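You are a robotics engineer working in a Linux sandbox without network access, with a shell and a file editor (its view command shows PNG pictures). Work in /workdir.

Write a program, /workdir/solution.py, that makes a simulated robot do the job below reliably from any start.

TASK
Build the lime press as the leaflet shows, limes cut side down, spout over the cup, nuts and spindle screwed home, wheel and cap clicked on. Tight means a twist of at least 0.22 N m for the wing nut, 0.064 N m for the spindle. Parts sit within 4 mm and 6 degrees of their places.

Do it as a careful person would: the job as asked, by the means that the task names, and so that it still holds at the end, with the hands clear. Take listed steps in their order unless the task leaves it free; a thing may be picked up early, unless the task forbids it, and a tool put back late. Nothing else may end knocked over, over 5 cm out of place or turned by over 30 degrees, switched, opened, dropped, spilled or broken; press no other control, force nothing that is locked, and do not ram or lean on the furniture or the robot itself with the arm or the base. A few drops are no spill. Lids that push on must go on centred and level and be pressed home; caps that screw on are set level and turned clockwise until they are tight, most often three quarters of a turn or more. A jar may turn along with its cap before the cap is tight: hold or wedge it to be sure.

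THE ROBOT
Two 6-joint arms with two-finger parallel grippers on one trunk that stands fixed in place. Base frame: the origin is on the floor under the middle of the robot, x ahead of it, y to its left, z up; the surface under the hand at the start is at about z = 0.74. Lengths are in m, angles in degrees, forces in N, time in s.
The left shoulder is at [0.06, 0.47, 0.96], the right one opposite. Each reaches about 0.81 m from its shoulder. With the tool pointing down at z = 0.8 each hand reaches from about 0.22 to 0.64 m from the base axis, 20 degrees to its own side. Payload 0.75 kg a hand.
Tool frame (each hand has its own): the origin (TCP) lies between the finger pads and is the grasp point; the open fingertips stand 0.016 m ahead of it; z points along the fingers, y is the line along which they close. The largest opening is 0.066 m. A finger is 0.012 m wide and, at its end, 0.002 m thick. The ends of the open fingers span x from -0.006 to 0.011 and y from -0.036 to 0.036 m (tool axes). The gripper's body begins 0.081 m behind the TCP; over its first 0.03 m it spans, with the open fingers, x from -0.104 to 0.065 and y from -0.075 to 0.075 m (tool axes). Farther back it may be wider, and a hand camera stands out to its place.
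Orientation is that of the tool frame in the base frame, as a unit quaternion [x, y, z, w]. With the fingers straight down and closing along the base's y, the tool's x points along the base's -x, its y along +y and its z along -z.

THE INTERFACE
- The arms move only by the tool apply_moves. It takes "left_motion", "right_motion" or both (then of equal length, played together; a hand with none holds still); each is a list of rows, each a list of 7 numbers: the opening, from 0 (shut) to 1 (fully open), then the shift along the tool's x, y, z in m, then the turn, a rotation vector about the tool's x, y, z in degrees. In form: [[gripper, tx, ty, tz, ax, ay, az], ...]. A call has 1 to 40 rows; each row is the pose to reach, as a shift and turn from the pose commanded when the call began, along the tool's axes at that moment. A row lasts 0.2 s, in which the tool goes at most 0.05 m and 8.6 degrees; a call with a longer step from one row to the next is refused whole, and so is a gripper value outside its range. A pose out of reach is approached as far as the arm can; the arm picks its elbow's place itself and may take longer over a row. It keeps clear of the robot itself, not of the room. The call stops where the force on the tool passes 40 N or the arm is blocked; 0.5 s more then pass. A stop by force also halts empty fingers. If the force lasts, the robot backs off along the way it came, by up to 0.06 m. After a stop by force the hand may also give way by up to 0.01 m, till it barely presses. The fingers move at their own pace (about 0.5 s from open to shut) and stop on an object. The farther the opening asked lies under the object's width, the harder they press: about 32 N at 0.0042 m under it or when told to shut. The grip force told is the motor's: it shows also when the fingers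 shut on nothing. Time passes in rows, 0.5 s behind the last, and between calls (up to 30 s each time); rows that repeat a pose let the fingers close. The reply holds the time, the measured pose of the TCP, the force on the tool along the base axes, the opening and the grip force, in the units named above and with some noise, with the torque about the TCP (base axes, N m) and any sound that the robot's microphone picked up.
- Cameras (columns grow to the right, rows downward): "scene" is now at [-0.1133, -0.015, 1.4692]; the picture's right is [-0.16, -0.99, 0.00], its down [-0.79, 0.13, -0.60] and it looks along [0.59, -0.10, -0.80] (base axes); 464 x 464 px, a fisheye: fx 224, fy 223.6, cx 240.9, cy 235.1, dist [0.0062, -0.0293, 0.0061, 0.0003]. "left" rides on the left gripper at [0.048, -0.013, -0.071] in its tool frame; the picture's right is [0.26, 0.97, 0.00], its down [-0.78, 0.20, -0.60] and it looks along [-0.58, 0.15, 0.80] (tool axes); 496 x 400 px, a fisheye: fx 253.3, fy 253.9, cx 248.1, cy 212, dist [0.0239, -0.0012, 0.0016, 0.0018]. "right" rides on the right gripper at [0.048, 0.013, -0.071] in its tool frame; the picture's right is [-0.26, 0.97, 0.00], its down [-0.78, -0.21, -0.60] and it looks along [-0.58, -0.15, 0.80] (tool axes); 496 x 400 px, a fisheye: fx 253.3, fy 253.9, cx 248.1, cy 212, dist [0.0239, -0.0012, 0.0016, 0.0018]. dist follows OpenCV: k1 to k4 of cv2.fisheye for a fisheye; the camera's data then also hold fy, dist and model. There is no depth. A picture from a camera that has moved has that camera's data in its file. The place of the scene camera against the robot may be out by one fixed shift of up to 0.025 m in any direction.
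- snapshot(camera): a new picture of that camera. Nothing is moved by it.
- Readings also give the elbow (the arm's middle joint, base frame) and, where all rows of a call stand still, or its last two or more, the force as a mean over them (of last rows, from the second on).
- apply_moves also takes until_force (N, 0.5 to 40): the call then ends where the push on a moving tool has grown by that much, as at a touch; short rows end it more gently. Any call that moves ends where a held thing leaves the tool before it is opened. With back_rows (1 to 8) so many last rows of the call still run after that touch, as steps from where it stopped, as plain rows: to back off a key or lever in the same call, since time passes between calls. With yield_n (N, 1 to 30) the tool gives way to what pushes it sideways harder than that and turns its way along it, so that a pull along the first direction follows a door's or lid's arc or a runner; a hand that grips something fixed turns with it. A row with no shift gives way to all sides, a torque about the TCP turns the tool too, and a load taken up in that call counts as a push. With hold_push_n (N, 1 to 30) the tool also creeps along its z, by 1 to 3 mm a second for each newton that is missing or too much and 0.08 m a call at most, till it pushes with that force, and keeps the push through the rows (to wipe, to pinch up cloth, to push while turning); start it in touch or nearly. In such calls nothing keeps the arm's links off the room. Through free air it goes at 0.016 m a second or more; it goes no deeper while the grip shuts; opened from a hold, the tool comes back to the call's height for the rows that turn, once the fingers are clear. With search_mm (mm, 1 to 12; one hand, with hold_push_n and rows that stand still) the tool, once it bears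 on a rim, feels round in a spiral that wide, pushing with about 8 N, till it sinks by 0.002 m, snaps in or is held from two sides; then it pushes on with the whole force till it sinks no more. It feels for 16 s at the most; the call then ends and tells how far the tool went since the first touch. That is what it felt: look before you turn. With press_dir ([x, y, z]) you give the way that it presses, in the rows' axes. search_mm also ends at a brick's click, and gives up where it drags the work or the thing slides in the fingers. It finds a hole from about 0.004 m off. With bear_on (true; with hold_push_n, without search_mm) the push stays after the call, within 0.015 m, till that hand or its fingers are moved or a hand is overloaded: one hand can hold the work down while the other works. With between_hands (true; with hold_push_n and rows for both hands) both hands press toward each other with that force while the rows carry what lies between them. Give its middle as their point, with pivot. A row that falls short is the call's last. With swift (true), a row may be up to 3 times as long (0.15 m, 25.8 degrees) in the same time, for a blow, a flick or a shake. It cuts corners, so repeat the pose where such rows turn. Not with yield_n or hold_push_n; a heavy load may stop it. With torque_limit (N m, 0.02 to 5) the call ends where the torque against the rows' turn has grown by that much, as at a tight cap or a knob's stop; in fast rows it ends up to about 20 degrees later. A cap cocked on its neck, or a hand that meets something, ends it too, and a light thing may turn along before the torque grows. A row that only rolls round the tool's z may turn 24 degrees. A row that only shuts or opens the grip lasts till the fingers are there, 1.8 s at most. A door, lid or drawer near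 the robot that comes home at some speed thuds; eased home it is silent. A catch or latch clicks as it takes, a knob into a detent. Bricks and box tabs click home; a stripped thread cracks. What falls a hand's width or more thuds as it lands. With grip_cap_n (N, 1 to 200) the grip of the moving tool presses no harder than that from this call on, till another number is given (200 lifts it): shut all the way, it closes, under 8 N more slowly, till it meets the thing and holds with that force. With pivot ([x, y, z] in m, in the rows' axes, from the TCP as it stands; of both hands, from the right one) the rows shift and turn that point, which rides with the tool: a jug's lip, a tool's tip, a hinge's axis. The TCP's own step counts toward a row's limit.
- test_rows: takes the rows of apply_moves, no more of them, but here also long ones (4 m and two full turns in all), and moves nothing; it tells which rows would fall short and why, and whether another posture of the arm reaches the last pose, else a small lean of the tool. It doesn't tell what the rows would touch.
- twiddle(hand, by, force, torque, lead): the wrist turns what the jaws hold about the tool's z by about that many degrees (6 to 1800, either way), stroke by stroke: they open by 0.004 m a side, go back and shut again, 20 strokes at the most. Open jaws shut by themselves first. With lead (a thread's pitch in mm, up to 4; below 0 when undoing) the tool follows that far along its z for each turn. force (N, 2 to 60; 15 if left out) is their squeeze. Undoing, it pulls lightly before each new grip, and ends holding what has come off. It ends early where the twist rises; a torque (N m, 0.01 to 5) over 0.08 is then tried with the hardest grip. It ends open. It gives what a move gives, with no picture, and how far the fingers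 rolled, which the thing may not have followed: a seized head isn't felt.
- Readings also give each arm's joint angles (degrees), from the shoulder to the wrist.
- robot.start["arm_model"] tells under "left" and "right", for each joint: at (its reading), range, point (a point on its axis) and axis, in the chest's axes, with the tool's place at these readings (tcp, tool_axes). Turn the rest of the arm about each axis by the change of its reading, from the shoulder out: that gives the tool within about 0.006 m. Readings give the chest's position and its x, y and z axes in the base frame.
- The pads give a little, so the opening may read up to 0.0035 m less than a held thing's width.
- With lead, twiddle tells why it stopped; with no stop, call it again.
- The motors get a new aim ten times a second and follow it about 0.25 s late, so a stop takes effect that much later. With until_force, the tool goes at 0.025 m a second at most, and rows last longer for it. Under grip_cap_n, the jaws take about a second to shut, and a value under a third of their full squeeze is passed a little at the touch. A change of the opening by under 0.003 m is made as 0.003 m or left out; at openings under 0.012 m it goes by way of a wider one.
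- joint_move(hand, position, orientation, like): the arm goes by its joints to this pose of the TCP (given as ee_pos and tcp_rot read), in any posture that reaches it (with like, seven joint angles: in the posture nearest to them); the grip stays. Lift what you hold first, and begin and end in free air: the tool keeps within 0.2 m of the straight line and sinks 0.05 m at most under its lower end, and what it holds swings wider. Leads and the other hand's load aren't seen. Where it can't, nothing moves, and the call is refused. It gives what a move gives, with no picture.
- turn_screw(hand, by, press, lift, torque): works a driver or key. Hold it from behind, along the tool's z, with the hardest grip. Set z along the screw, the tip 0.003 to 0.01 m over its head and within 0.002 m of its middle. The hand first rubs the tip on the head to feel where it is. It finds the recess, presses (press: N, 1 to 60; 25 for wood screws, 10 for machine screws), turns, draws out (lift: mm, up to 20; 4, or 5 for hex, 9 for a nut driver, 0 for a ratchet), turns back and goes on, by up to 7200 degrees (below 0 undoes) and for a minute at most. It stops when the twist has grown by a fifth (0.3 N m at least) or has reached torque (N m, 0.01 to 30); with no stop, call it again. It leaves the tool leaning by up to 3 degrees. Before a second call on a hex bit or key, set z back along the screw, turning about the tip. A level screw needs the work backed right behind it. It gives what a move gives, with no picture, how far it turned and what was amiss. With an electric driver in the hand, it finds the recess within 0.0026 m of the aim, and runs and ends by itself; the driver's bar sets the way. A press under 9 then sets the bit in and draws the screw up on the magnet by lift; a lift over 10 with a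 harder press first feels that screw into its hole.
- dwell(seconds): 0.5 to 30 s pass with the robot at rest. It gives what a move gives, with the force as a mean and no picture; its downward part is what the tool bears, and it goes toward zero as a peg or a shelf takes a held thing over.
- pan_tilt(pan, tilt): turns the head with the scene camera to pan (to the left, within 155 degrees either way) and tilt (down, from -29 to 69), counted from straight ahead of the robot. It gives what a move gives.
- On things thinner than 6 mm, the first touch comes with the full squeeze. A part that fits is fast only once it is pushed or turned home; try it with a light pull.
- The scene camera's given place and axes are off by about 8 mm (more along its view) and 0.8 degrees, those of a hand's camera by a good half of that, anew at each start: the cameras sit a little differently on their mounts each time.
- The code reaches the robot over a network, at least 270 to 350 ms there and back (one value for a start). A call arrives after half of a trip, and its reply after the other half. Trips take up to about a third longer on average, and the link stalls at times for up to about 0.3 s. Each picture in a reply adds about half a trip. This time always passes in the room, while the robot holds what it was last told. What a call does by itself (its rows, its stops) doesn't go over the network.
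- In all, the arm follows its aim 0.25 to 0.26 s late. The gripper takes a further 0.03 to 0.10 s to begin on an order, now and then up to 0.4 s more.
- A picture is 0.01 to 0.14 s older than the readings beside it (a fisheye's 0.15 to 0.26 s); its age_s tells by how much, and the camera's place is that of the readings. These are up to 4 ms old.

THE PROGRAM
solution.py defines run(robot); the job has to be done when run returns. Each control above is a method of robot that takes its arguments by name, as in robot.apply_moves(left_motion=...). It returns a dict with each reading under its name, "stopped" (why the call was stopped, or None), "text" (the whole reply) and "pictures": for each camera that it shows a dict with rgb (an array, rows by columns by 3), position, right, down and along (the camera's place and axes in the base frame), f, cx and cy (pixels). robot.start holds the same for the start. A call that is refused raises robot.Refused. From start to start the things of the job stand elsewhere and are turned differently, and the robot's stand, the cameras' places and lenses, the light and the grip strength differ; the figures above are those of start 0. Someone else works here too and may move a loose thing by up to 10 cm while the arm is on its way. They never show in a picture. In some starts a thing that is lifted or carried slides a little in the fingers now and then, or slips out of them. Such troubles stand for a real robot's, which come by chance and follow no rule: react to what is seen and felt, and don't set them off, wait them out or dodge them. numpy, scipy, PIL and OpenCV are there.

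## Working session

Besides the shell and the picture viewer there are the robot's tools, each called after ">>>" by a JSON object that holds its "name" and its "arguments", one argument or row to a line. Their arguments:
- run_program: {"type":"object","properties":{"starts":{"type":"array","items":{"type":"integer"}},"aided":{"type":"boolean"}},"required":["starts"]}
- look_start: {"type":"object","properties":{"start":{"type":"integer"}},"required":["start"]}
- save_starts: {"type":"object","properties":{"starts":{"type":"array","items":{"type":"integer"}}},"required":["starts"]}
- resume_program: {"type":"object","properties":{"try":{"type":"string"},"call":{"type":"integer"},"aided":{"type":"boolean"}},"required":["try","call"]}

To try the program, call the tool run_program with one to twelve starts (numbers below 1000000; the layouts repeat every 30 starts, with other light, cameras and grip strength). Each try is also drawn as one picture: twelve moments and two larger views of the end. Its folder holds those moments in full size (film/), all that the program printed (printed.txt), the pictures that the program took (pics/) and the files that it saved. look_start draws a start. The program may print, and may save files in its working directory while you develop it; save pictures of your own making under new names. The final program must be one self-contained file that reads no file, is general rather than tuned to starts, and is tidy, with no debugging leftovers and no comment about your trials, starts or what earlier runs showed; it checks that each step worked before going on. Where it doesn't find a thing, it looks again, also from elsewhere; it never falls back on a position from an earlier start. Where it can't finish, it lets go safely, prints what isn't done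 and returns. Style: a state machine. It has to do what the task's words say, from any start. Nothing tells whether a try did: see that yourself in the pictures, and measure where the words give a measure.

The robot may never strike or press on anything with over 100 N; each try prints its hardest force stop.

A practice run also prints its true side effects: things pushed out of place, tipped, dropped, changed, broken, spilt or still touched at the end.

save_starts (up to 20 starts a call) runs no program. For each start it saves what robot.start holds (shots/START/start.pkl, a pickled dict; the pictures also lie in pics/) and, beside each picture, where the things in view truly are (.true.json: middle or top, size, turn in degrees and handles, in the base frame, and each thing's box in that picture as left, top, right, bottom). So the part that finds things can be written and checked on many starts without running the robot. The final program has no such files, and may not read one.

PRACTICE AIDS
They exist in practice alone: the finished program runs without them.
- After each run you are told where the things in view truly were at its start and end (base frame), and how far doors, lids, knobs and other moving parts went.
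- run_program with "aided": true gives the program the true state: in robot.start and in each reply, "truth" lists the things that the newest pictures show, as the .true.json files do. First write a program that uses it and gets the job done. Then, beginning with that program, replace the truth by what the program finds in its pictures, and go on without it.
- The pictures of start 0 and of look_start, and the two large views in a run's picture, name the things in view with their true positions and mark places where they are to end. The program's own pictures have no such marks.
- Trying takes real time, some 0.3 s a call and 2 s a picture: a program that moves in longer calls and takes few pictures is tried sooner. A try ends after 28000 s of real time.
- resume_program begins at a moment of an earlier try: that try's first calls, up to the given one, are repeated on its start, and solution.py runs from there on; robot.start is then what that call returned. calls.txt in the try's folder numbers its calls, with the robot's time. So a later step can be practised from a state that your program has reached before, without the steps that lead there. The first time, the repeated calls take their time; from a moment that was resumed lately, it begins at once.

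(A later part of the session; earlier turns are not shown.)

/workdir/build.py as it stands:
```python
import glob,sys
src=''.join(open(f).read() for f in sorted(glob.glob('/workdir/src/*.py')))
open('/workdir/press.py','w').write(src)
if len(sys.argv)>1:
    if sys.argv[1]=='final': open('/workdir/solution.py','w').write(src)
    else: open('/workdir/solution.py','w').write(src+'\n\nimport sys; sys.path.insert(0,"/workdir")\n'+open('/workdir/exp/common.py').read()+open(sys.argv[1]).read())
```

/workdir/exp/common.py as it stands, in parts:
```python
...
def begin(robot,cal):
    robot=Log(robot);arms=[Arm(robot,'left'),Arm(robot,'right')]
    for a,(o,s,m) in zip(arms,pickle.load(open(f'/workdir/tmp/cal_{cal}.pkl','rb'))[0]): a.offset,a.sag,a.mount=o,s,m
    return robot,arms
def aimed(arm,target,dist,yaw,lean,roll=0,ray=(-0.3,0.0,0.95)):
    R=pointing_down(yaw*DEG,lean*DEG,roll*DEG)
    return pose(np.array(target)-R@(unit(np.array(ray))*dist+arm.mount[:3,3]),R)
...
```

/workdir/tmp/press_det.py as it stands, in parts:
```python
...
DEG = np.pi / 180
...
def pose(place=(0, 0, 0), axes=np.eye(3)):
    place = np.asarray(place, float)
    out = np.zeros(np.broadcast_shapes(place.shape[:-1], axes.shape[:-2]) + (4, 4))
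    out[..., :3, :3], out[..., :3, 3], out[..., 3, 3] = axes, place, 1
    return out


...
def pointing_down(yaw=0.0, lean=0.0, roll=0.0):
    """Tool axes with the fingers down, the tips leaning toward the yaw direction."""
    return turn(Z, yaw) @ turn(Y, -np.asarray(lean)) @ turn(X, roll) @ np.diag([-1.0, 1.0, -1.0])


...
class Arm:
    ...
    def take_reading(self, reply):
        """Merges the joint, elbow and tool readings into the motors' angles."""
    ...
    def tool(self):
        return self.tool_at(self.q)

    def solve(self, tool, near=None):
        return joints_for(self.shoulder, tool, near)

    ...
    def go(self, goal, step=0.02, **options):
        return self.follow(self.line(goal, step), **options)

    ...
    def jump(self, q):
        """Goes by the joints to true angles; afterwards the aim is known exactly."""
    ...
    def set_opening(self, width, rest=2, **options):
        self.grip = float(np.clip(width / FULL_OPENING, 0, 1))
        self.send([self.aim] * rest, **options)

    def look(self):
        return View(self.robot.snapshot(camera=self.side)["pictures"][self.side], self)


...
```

View /workdir/tmp/a.png

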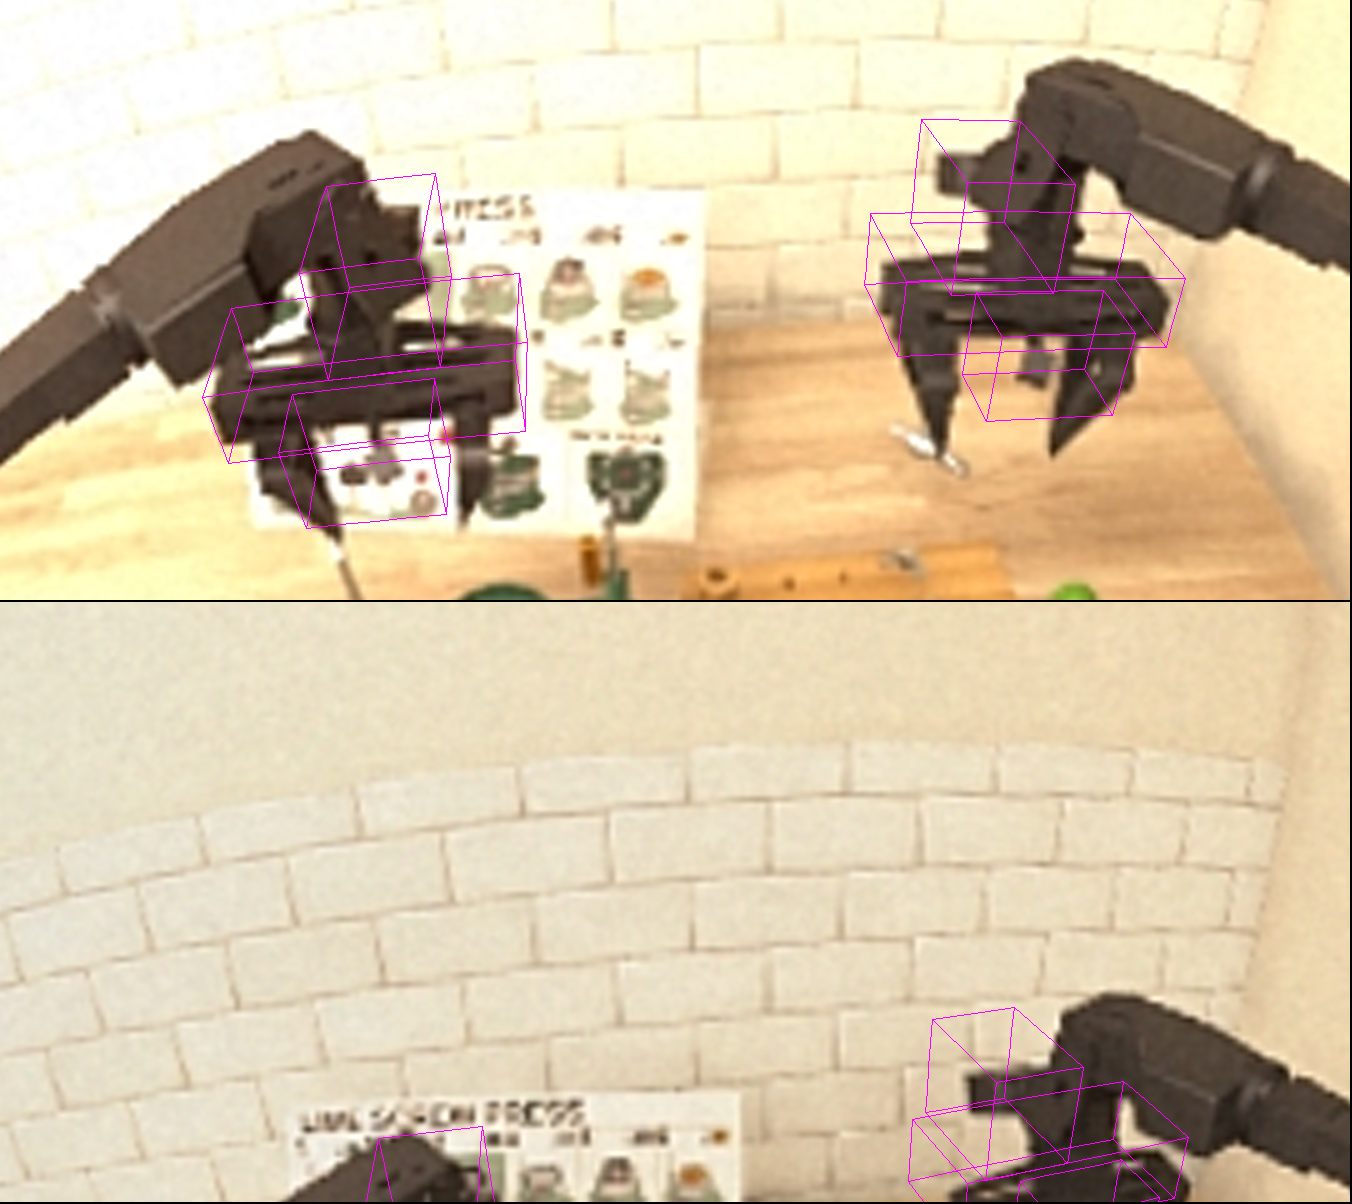

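```bash
cd /workdir; cat > exp/selfie.py <<'EOF'
def run(robot):
    robot,(L,R)=begin(robot,'007_start0')
    L.jump(L.solve(pose((0.3,0.4,1.03),pointing_down())));R.jump(R.solve(pose((0.3,-0.4,1.03),pointing_down())))
    p=np.array([0.33,0.10,1.03]);L.go(pose(p,pointing_down(-26*DEG)),0.03)
    g=aimed(R,p+[0,0,0.06],0.27,64,62,ray=(-0.42,-0.1,0.9));print(R.solve(g)/DEG,g[:3,3])
    R.go(g,0.03,rest=3);L.set_opening(0.03,4)
    for yaw in (-26,64,19):
        L.go(pose(p,pointing_down(yaw*DEG)),0.03,rest=3);R.take_reading(L.reply);R.look();print(L.tool.round(5).tolist(),L.opening)
EOF
python3 build.py exp/selfie.py; cp tmp/press_det.py /dev/null
```

```text
(no output)
```

>>> {"name": "run_program", "arguments": {
  "starts": [0]
}}

```text
start 0: the program ran to its end; ended at 25 s after 11 calls; force stops 0; side effects: none; picture: runs/014_start0/film.png
truly, at the start (base frame, m): screw press base middle [0.397, 0.083, 0.837], turned -88.0 degrees; juice cup middle [0.22, -0.076, 0.76], turned 32.0 degrees; pip strainer middle [0.262, 0.252, 0.751], turned -103.0 degrees; juice pan middle [0.433, 0.302, 0.754], turned -85.0 degrees; slotted press ring middle [0.464, 0.468, 0.765], turned 86.0 degrees; brass sieve middle [0.311, 0.543, 0.752], turned -69.0 degrees; lime half middle [0.226, 0.108, 0.753], turned 24.0 degrees; lime half middle [0.223, -0.21, 0.761], turned 65.0 degrees; lime half middle [0.446, -0.39, 0.753], turned 23.0 degrees; press plate middle [0.237, 0.391, 0.759], turned -97.0 degrees; crossbar middle [0.365, -0.211, 0.75], turned -90.0 degrees; brass sleeve middle [0.54, 0.011, 0.765], turned 100.0 degrees; washer middle [0.447, -0.22, 0.757], turned -90.0 degrees; brass sleeve middle [0.316, -0.175, 0.765], turned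 30.0 degrees; washer middle [0.447, -0.26, 0.757], turned -90.0 degrees; wing nut middle [0.369, -0.455, 0.748], turned -150.0 degrees
truly, at the end (base frame, m): screw press base middle [0.397, 0.083, 0.837], turned -88.0 degrees; juice cup middle [0.22, -0.076, 0.76], turned 32.0 degrees; pip strainer middle [0.262, 0.252, 0.751], turned -103.0 degrees; juice pan middle [0.433, 0.302, 0.754], turned -85.0 degrees; slotted press ring middle [0.464, 0.468, 0.765], turned 86.0 degrees; brass sieve middle [0.311, 0.543, 0.752], turned -69.0 degrees; lime half middle [0.226, 0.108, 0.753], turned 24.0 degrees; lime half middle [0.223, -0.21, 0.761], turned 65.0 degrees; lime half middle [0.446, -0.39, 0.753], turned 23.0 degrees; press plate middle [0.237, 0.391, 0.759], turned -97.0 degrees; crossbar middle [0.365, -0.211, 0.75], turned -90.0 degrees; brass sleeve middle [0.54, 0.011, 0.765], turned 100.0 degrees; washer middle [0.447, -0.22, 0.757], turned -90.0 degrees; brass sleeve middle [0.316, -0.175, 0.765], turned 30.0 degrees; washer middle [0.447, -0.26, 0.757], turned -90.0 degrees; wing nut middle [0.503, -0.251, 0.756], turned -127.0 degrees
[ 68.99 -15.48 117.39 -15.44  16.75  17.16] [ 0.23 -0.06  1.11]
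[[-0.89728, 0.44146, -0.00164, 0.33057], [0.44146, 0.89728, 0.00251, 0.10054], [0.00258, 0.00152, -1.0, 1.02973], [0.0, 0.0, 0.0, 1.0]] 0.0299
[[-0.43672, -0.89958, 0.00562, 0.33149], [-0.89959, 0.43669, -0.00579, 0.09985], [0.00276, -0.00758, -0.99997, 1.03356], [0.0, 0.0, 0.0, 1.0]] 0.0299
[[-0.94609, -0.3239, 0.00075, 0.33009], [-0.3239, 0.94607, -0.0064, 0.10005], [0.00136, -0.00629, -0.99998, 1.0316], [0.0, 0.0, 0.0, 1.0]] 0.0299
```

```bash
cd /workdir; sort -n tmp/dall.txt | cut -c1-260; ls; ls src exp; wc -l src/*.py
```

```text
__pycache__
ba.py
build.py
calall.py
cam.py
crops.py
det.py
detall.sh
dev.py
exp
fing.py
fit1.py
mont.py
mos.py
off.py
param.py
pics
press.py
prof.py
runs
shots
showdet.py
solution.py
src
start0
tmp
up.py
exp:
close0.py
common.py
drag.py
selfie.py
survey.py

src:
00_head.py
10_arm.py
15_shapes.py
16_parts.py
20_view.py
30_calib.py
40_fit.py
50_find.py
  105 src/00_head.py
  220 src/10_arm.py
  107 src/15_shapes.py
   83 src/16_parts.py
  135 src/20_view.py
  120 src/30_calib.py
   91 src/40_fit.py
  243 src/50_find.py
 1104 total
```

```bash
cd /workdir; cat src/00_head.py src/10_arm.py
```

```text
"""Builds the lime screw press with two arms and their hand cameras."""
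import itertools
from dataclasses import dataclass
from functools import cached_property

import cv2
import numpy as np
from scipy.optimize import linear_sum_assignment
from scipy.spatial.transform import Rotation

MM = 0.001
DEG = np.pi / 180
TABLE = 0.74
X, Y, Z = np.eye(3)


class Failed(Exception):
    """A step did not work out."""


# ---------------------------------------------------------------- geometry

def turn(axis, angle):
    """Rotation matrices about an axis; the angle may be an array."""
    angle = np.asarray(angle, float)[..., None, None]
    k = np.cross(np.eye(3), unit(np.asarray(axis, float)))
    return np.eye(3) + np.sin(angle) * k + (1 - np.cos(angle)) * (k @ k)


def pose(place=(0, 0, 0), axes=np.eye(3)):
    place = np.asarray(place, float)
    out = np.zeros(np.broadcast_shapes(place.shape[:-1], axes.shape[:-2]) + (4, 4))
    out[..., :3, :3], out[..., :3, 3], out[..., 3, 3] = axes, place, 1
    return out


def inverse(frame):
    back = np.swapaxes(frame[..., :3, :3], -1, -2)
    return pose(-(back @ frame[..., :3, 3:])[..., 0], back)


def carry(frame, points):
    """Points given in a frame, in the frame's parent."""
    points = np.asarray(points, float)
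    moved = np.atleast_2d(points) @ np.swapaxes(frame[..., :3, :3], -1, -2) + frame[..., None, :3, 3]
    return moved[..., 0, :] if points.ndim == 1 else moved


def shifted(frame, by):
    return pose(frame[..., :3, 3] + by, frame[..., :3, :3])


def twist(step):
    """The pose of a shift and a rotation vector."""
    return pose(step[:3], cv2.Rodrigues(np.array(step[3:], float))[0])


def rotation_vector(axes):
    return Rotation.from_matrix(axes).as_rotvec()


def length(vector):
    return np.linalg.norm(vector, axis=-1)


def unit(vector):
    return vector / (length(vector)[..., None] + 1e-12)


def wrap(angle):
    return (angle + np.pi) % (2 * np.pi) - np.pi


def bearing(vector):
    return np.arctan2(vector[..., 1], vector[..., 0])


def angle_between(a, b):
    return np.arccos(np.clip((unit(a) * unit(b)).sum(-1), -1, 1))


def pointing_down(yaw=0.0, lean=0.0, roll=0.0):
    """Tool axes with the fingers down, the tips leaning toward the yaw direction."""
    return turn(Z, yaw) @ turn(Y, -np.asarray(lean)) @ turn(X, roll) @ np.diag([-1.0, 1.0, -1.0])


def between(start, end, step=0.025, angle=5 * DEG):
    """Poses along the straight way from start (left out) to end."""
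    way = end[:3, 3] - start[:3, 3]
    spin = rotation_vector(start[:3, :3].T @ end[:3, :3])
    count = int(np.ceil(max(length(way) / step, length(spin) / angle, 1)))
    share = np.arange(1, count + 1)[:, None] / count
    return pose(start[:3, 3] + share * way, start[:3, :3] @ Rotation.from_rotvec(share * spin).as_matrix())


def robust_fit(misses, start, sigma, scale, rounds=3):
    """Gauss-Newton with Cauchy weights; sigma is each unknown's spread about zero."""
    x = np.array(start, float)
    for _ in range(rounds):
        miss = misses(x)
        slope = np.array([(misses(x + step) - miss) / 1e-3 for step in np.diag(sigma * 1e-3)]).T
        weighted = slope.T / (1 + (miss / scale) ** 2)
        normal = weighted @ slope + np.eye(len(x))
        x -= sigma * np.linalg.solve(normal, weighted @ miss + x / sigma)
    return x, np.linalg.inv(normal) * np.outer(sigma, sigma)


# ---------------------------------------------------------------- arms

UPPER_ARM = np.array([0.05955, 0, 0.3])
FOREARM = 0.3
HAND = 0.1997
FULL_OPENING = 0.066
JOINT_LOW = np.array([-175, -104, 2, -175, -105, -175]) * DEG
JOINT_HIGH = np.array([175, 70, 178, 175, 126, 175]) * DEG


def chain(shoulder, q):
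    """Elbow, wrist, joint axes and tool pose for joint angles q (..., 6)."""
    q = np.moveaxis(np.asarray(q), -1, 0)
    waist = turn(Z, q[0])
    elbow = shoulder + waist @ turn(Y, q[1]) @ UPPER_ARM
    fore = waist @ turn(Y, q[1] + q[2])
    wrist = elbow + FOREARM * fore[..., 2]
    rolled = fore @ turn(Z, q[3])
    tool = rolled @ turn(Y, q[4]) @ turn(Z, q[5])
    axes = np.stack([waist[..., 2], waist[..., 1], waist[..., 1],
                     fore[..., 2], rolled[..., 1], tool[..., 2]], -2)
    return elbow, wrist, axes, pose(wrist + HAND * tool[..., 2], tool)


def joints_for(shoulder, tool, near=None):
    """Elbow-up joint angles for tool poses; NaN where they are out of reach."""
    wrist = tool[..., :3, 3] - HAND * tool[..., :3, 2] - shoulder
    upper, bend = length(UPPER_ARM), np.arctan2(UPPER_ARM[0], UPPER_ARM[2])
    cosine = (length(wrist) ** 2 - upper ** 2 - FOREARM ** 2) / (2 * upper * FOREARM)
    fold = np.arccos(np.where(np.abs(cosine) <= 1, cosine, np.nan))
    waist = bearing(wrist)
    lift = (np.arctan2(length(wrist[..., :2]), wrist[..., 2]) - bend
            - np.arctan2(FOREARM * np.sin(fold), upper + FOREARM * np.cos(fold)))
    m = np.swapaxes(turn(Z, waist) @ turn(Y, lift + fold + bend), -1, -2) @ tool[..., :3, :3]
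    first, second = (np.stack([waist, lift, fold + bend, np.arctan2(s * m[..., 1, 2], s * m[..., 0, 2]),
                               s * np.arccos(np.clip(m[..., 2, 2], -1, 1)),
                               np.arctan2(s * m[..., 2, 1], -s * m[..., 2, 0])], -1) for s in (1, -1))
    roll = 0 if near is None else near[..., 3]
    return np.where((np.abs(first[..., 3] - roll) <= np.abs(second[..., 3] - roll))[..., None], first, second)


def joint_margin(q):
    """Angle left to the nearest joint limit, the stretched elbow or the straight wrist."""
    limits = np.minimum(q - JOINT_LOW, JOINT_HIGH - q).min(-1)
    return np.nan_to_num(np.minimum(limits, np.minimum((q[..., 2] - 28 * DEG) / 2, np.abs(q[..., 4]))), nan=-1)


def jacobian(shoulder, q):
    elbow, wrist, axes, tool = chain(shoulder, q)
    pivots = np.array([shoulder, shoulder, elbow, wrist, wrist, wrist])
    return np.hstack([np.cross(axes, tool[:3, 3] - pivots), axes]).T


def weight_torques(shoulder, q):
    """Rough torque of the arm's own weight about each joint."""
    elbow, wrist, axes, tool = chain(shoulder, q)
    hand = wrist + 0.1 * tool[..., :3, 2]
    at_wrist = 6.0 * (hand - wrist)
    at_elbow = 6.0 * (hand - elbow) + 4.4 * (wrist - elbow)
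    at_shoulder = at_elbow + 17.0 * (elbow - shoulder)
    levers = np.stack([at_shoulder, at_shoulder, at_elbow, at_wrist, at_wrist, at_wrist], -2)
    return (axes * np.cross(levers, -Z)).sum(-1)


class Arm:
    """One arm. Poses are true ones: the motors' offsets and their friction are allowed for."""

    def __init__(self, robot, side):
        self.robot, self.side = robot, side
        self.sign = 1 if side == "left" else -1
        self.shoulder = np.array(robot.start["chest position"]) + [0.06, 0.47 * self.sign, 0]
        self.reading_signs = np.array([-self.sign, 1, 1, -self.sign, 1, -self.sign])
        self.offset, self.sag = np.zeros(6), np.zeros(6)
        self.take_reading(robot.start)
        picture = robot.start["pictures"][side]
        self.mount = inverse(self.tool) @ given_camera(picture)
        self.aim = self.motor.copy()
        self.wanted = self.motor.copy()
        self.heading = np.zeros(6)
        self.learnt_lag = np.zeros((3, 6))
        self.grip = 1.0

    def take_reading(self, reply):
        """Merges the joint, elbow and tool readings into the motors' angles."""
        self.reply = reply
        read = {name: np.array(reply[f"{self.side}_{name}"])
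                for name in ("joint angles", "ee_pos", "tcp_rot", "elbow", "opening", "grip_force", "contact_force")}
        q = np.delete(read["joint angles"], 2) * DEG * self.reading_signs
        elbow, _, axes, tool = chain(self.shoulder, q)
        spin = rotation_vector(Rotation.from_quat(read["tcp_rot"]).as_matrix() @ tool[:3, :3].T)
        elbow_slope = np.cross(axes, elbow - self.shoulder).T * [1, 1, 0, 0, 0, 0]
        slope = np.vstack([jacobian(self.shoulder, q), elbow_slope, np.eye(6)])
        miss = np.concatenate([read["ee_pos"] - tool[:3, 3], spin, read["elbow"] - elbow, np.zeros(6)])
        noise = np.repeat([0.1 * MM, 0.05 * DEG, 0.2 * MM, 0.04 * DEG, 0.04 * DEG], 3)
        self.motor = q + np.linalg.lstsq(slope / noise[:, None], miss / noise, rcond=None)[0]
        self.opening, self.squeeze = float(read["opening"]), float(read["grip_force"])
        self.force = read["contact_force"]

    def true_angles(self, motor):
        return motor + self.offset + self.sag * weight_torques(self.shoulder, motor)

    def motor_angles(self, q):
        return q - self.offset - self.sag * weight_torques(self.shoulder, q - self.offset)

    def tool_at(self, q):
        return chain(self.shoulder, q)[3]

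    @property
    def q(self):
        return self.true_angles(self.motor)

    @property
    def tool(self):
        return self.tool_at(self.q)

    def solve(self, tool, near=None):
        return joints_for(self.shoulder, tool, near)

    def lag(self, motor, heading):
        """How far the joints stay from their aim after moving the given way."""
        load = weight_torques(self.shoulder, motor)
        bias = np.array([0, 0.35 + 0.105 * load[1], 0.12 * load[2], 0, 0, 0])
        width = np.array([0.15, 0.6 + 0.02 * load[1], 0.3, 0.25, 0.2, 0.2])
        return (bias - heading * width) * DEG + self.learnt_lag[heading.astype(int), np.arange(6)]

    def send(self, aims, **options):
        """Plays motor aims as rows; returns why the robot stopped, or None."""
        tools = self.tool_at(np.array([self.aim, *aims]))
        steps = np.concatenate([between(a, b, 0.048, 8.4 * DEG) for a, b in zip(tools, tools[1:])])
        start = tools[0]
        for first in range(0, len(steps), 40):
            chunk = steps[first:first + 40]
            self.take_reading(self.robot.apply_moves(**{f"{self.side}_motion": self.rows(start, chunk)}, **options))
            start = chunk[-1]
            if self.reply["stopped"]:
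                self.lose_aim()
                return self.reply["stopped"]
        self.aim = aims[-1]
        return None

    def rows(self, start, tools):
        steps = inverse(start) @ tools
        turns = rotation_vector(steps[:, :3, :3]) / DEG
        return np.column_stack([np.full(len(steps), self.grip), steps[:, :3, 3], turns]).tolist()

    def lose_aim(self):
        """After a stop the robot aims at about where it is."""
        self.wanted = self.motor.copy()
        self.heading = np.zeros(6)
        self.aim = self.motor - self.lag(self.motor, self.heading)

    def aims_for(self, path):
        """Motor aims that make the joints pass through the true angles of a path."""
        aims = []
        for motor in self.motor_angles(np.asarray(path)):
            step = motor - self.wanted
            self.heading = np.where(np.abs(step) > 0.02 * DEG, np.sign(step), self.heading)
            self.wanted = motor
            aims.append(motor - self.lag(motor, self.heading))
        return aims

    def follow(self, path, rest=1, free=True, **options):
        """Moves through true joint angles. In free air the lag at the end is learnt."""
        aims = self.aims_for(path)
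        stopped = self.send(aims + aims[-1:] * rest, **options)
        if free and rest and not stopped:
            self.learn_lag()
        return stopped

    def learn_lag(self, gain=0.8):
        miss = np.clip(self.motor - self.aim - self.lag(self.motor, self.heading), -0.6 * DEG, 0.6 * DEG)
        self.learnt_lag[self.heading.astype(int), np.arange(6)] += gain * miss
        self.learnt_lag = np.clip(self.learnt_lag, -1.5 * DEG, 1.5 * DEG)
        self.wanted = self.motor.copy()

    def line(self, goal, step=0.02, start=None):
        """True joint angles along the straight way to a tool pose."""
        q = self.true_angles(self.wanted) if start is None else start
        path = []
        for tool in between(self.tool_at(q), goal, step):
            q = self.solve(tool, q)
            path.append(q)
        path = np.array(path)
        if np.isnan(path).any() or (path < JOINT_LOW).any() or (path > JOINT_HIGH).any():
            raise Failed(f"the {self.side} arm can't reach")
        return path

    def go(self, goal, step=0.02, **options):
        return self.follow(self.line(goal, step), **options)

    def settle(self, goal, within=0.4 * MM, tries=5):
        """Corrects what the readings show to be left of the way to a pose."""
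        for _ in range(tries):
            tool = self.tool
            if (length(tool[:3, 3] - goal[:3, 3]) < within
                    and length(rotation_vector(tool[:3, :3].T @ goal[:3, :3])) < 0.5 * DEG + 5 * within):
                break
            self.go(goal, rest=2)
        return length(self.tool[:3, 3] - goal[:3, 3])

    def jump(self, q):
        """Goes by the joints to true angles; afterwards the aim is known exactly."""
        self.wanted = self.motor_angles(q)
        self.heading = np.zeros(6)
        aim = self.wanted - self.lag(self.wanted, self.heading)
        tool = self.tool_at(aim)
        like = np.insert(aim * self.reading_signs / DEG, 2, 0)
        self.take_reading(self.robot.joint_move(
            hand=self.side, position=tool[:3, 3].tolist(),
            orientation=Rotation.from_matrix(tool[:3, :3]).as_quat().tolist(), like=like.tolist()))
        self.aim, self.wanted = aim, self.motor.copy()

    def set_opening(self, width, rest=2, **options):
        self.grip = float(np.clip(width / FULL_OPENING, 0, 1))
        self.send([self.aim] * rest, **options)

    def look(self):
        return View(self.robot.snapshot(camera=self.side)["pictures"][self.side], self)
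```

```bash
cd /workdir; ls -la tmp/d*.txt; cat tmp/d0.txt tmp/d1.txt | sort -n | cut -c1-250; cat detall.sh; ps aux | grep python | head
```

```text
-rw-r--r-- 1 agent agent  68 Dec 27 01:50 tmp/d0.txt
-rw-r--r-- 1 agent agent 696 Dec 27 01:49 tmp/d1.txt
-rw-r--r-- 1 agent agent   0 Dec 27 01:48 tmp/dall.txt

0 49s wrong [] missing [] weak []
1 54s wrong [] missing [] weak []
2 46s wrong [] missing [] weak []
export OMP_NUM_THREADS=1 OPENBLAS_NUM_THREADS=1
python3 det.py "list($1)[::2]" > tmp/d0.txt 2>&1 & python3 det.py "list($1)[1::2]" > tmp/d1.txt 2>&1; wait; cat tmp/d0.txt tmp/d1.txt
agent     3820  0.0  0.0   4320  2664 ?        S    01:50   0:00 grep python
```

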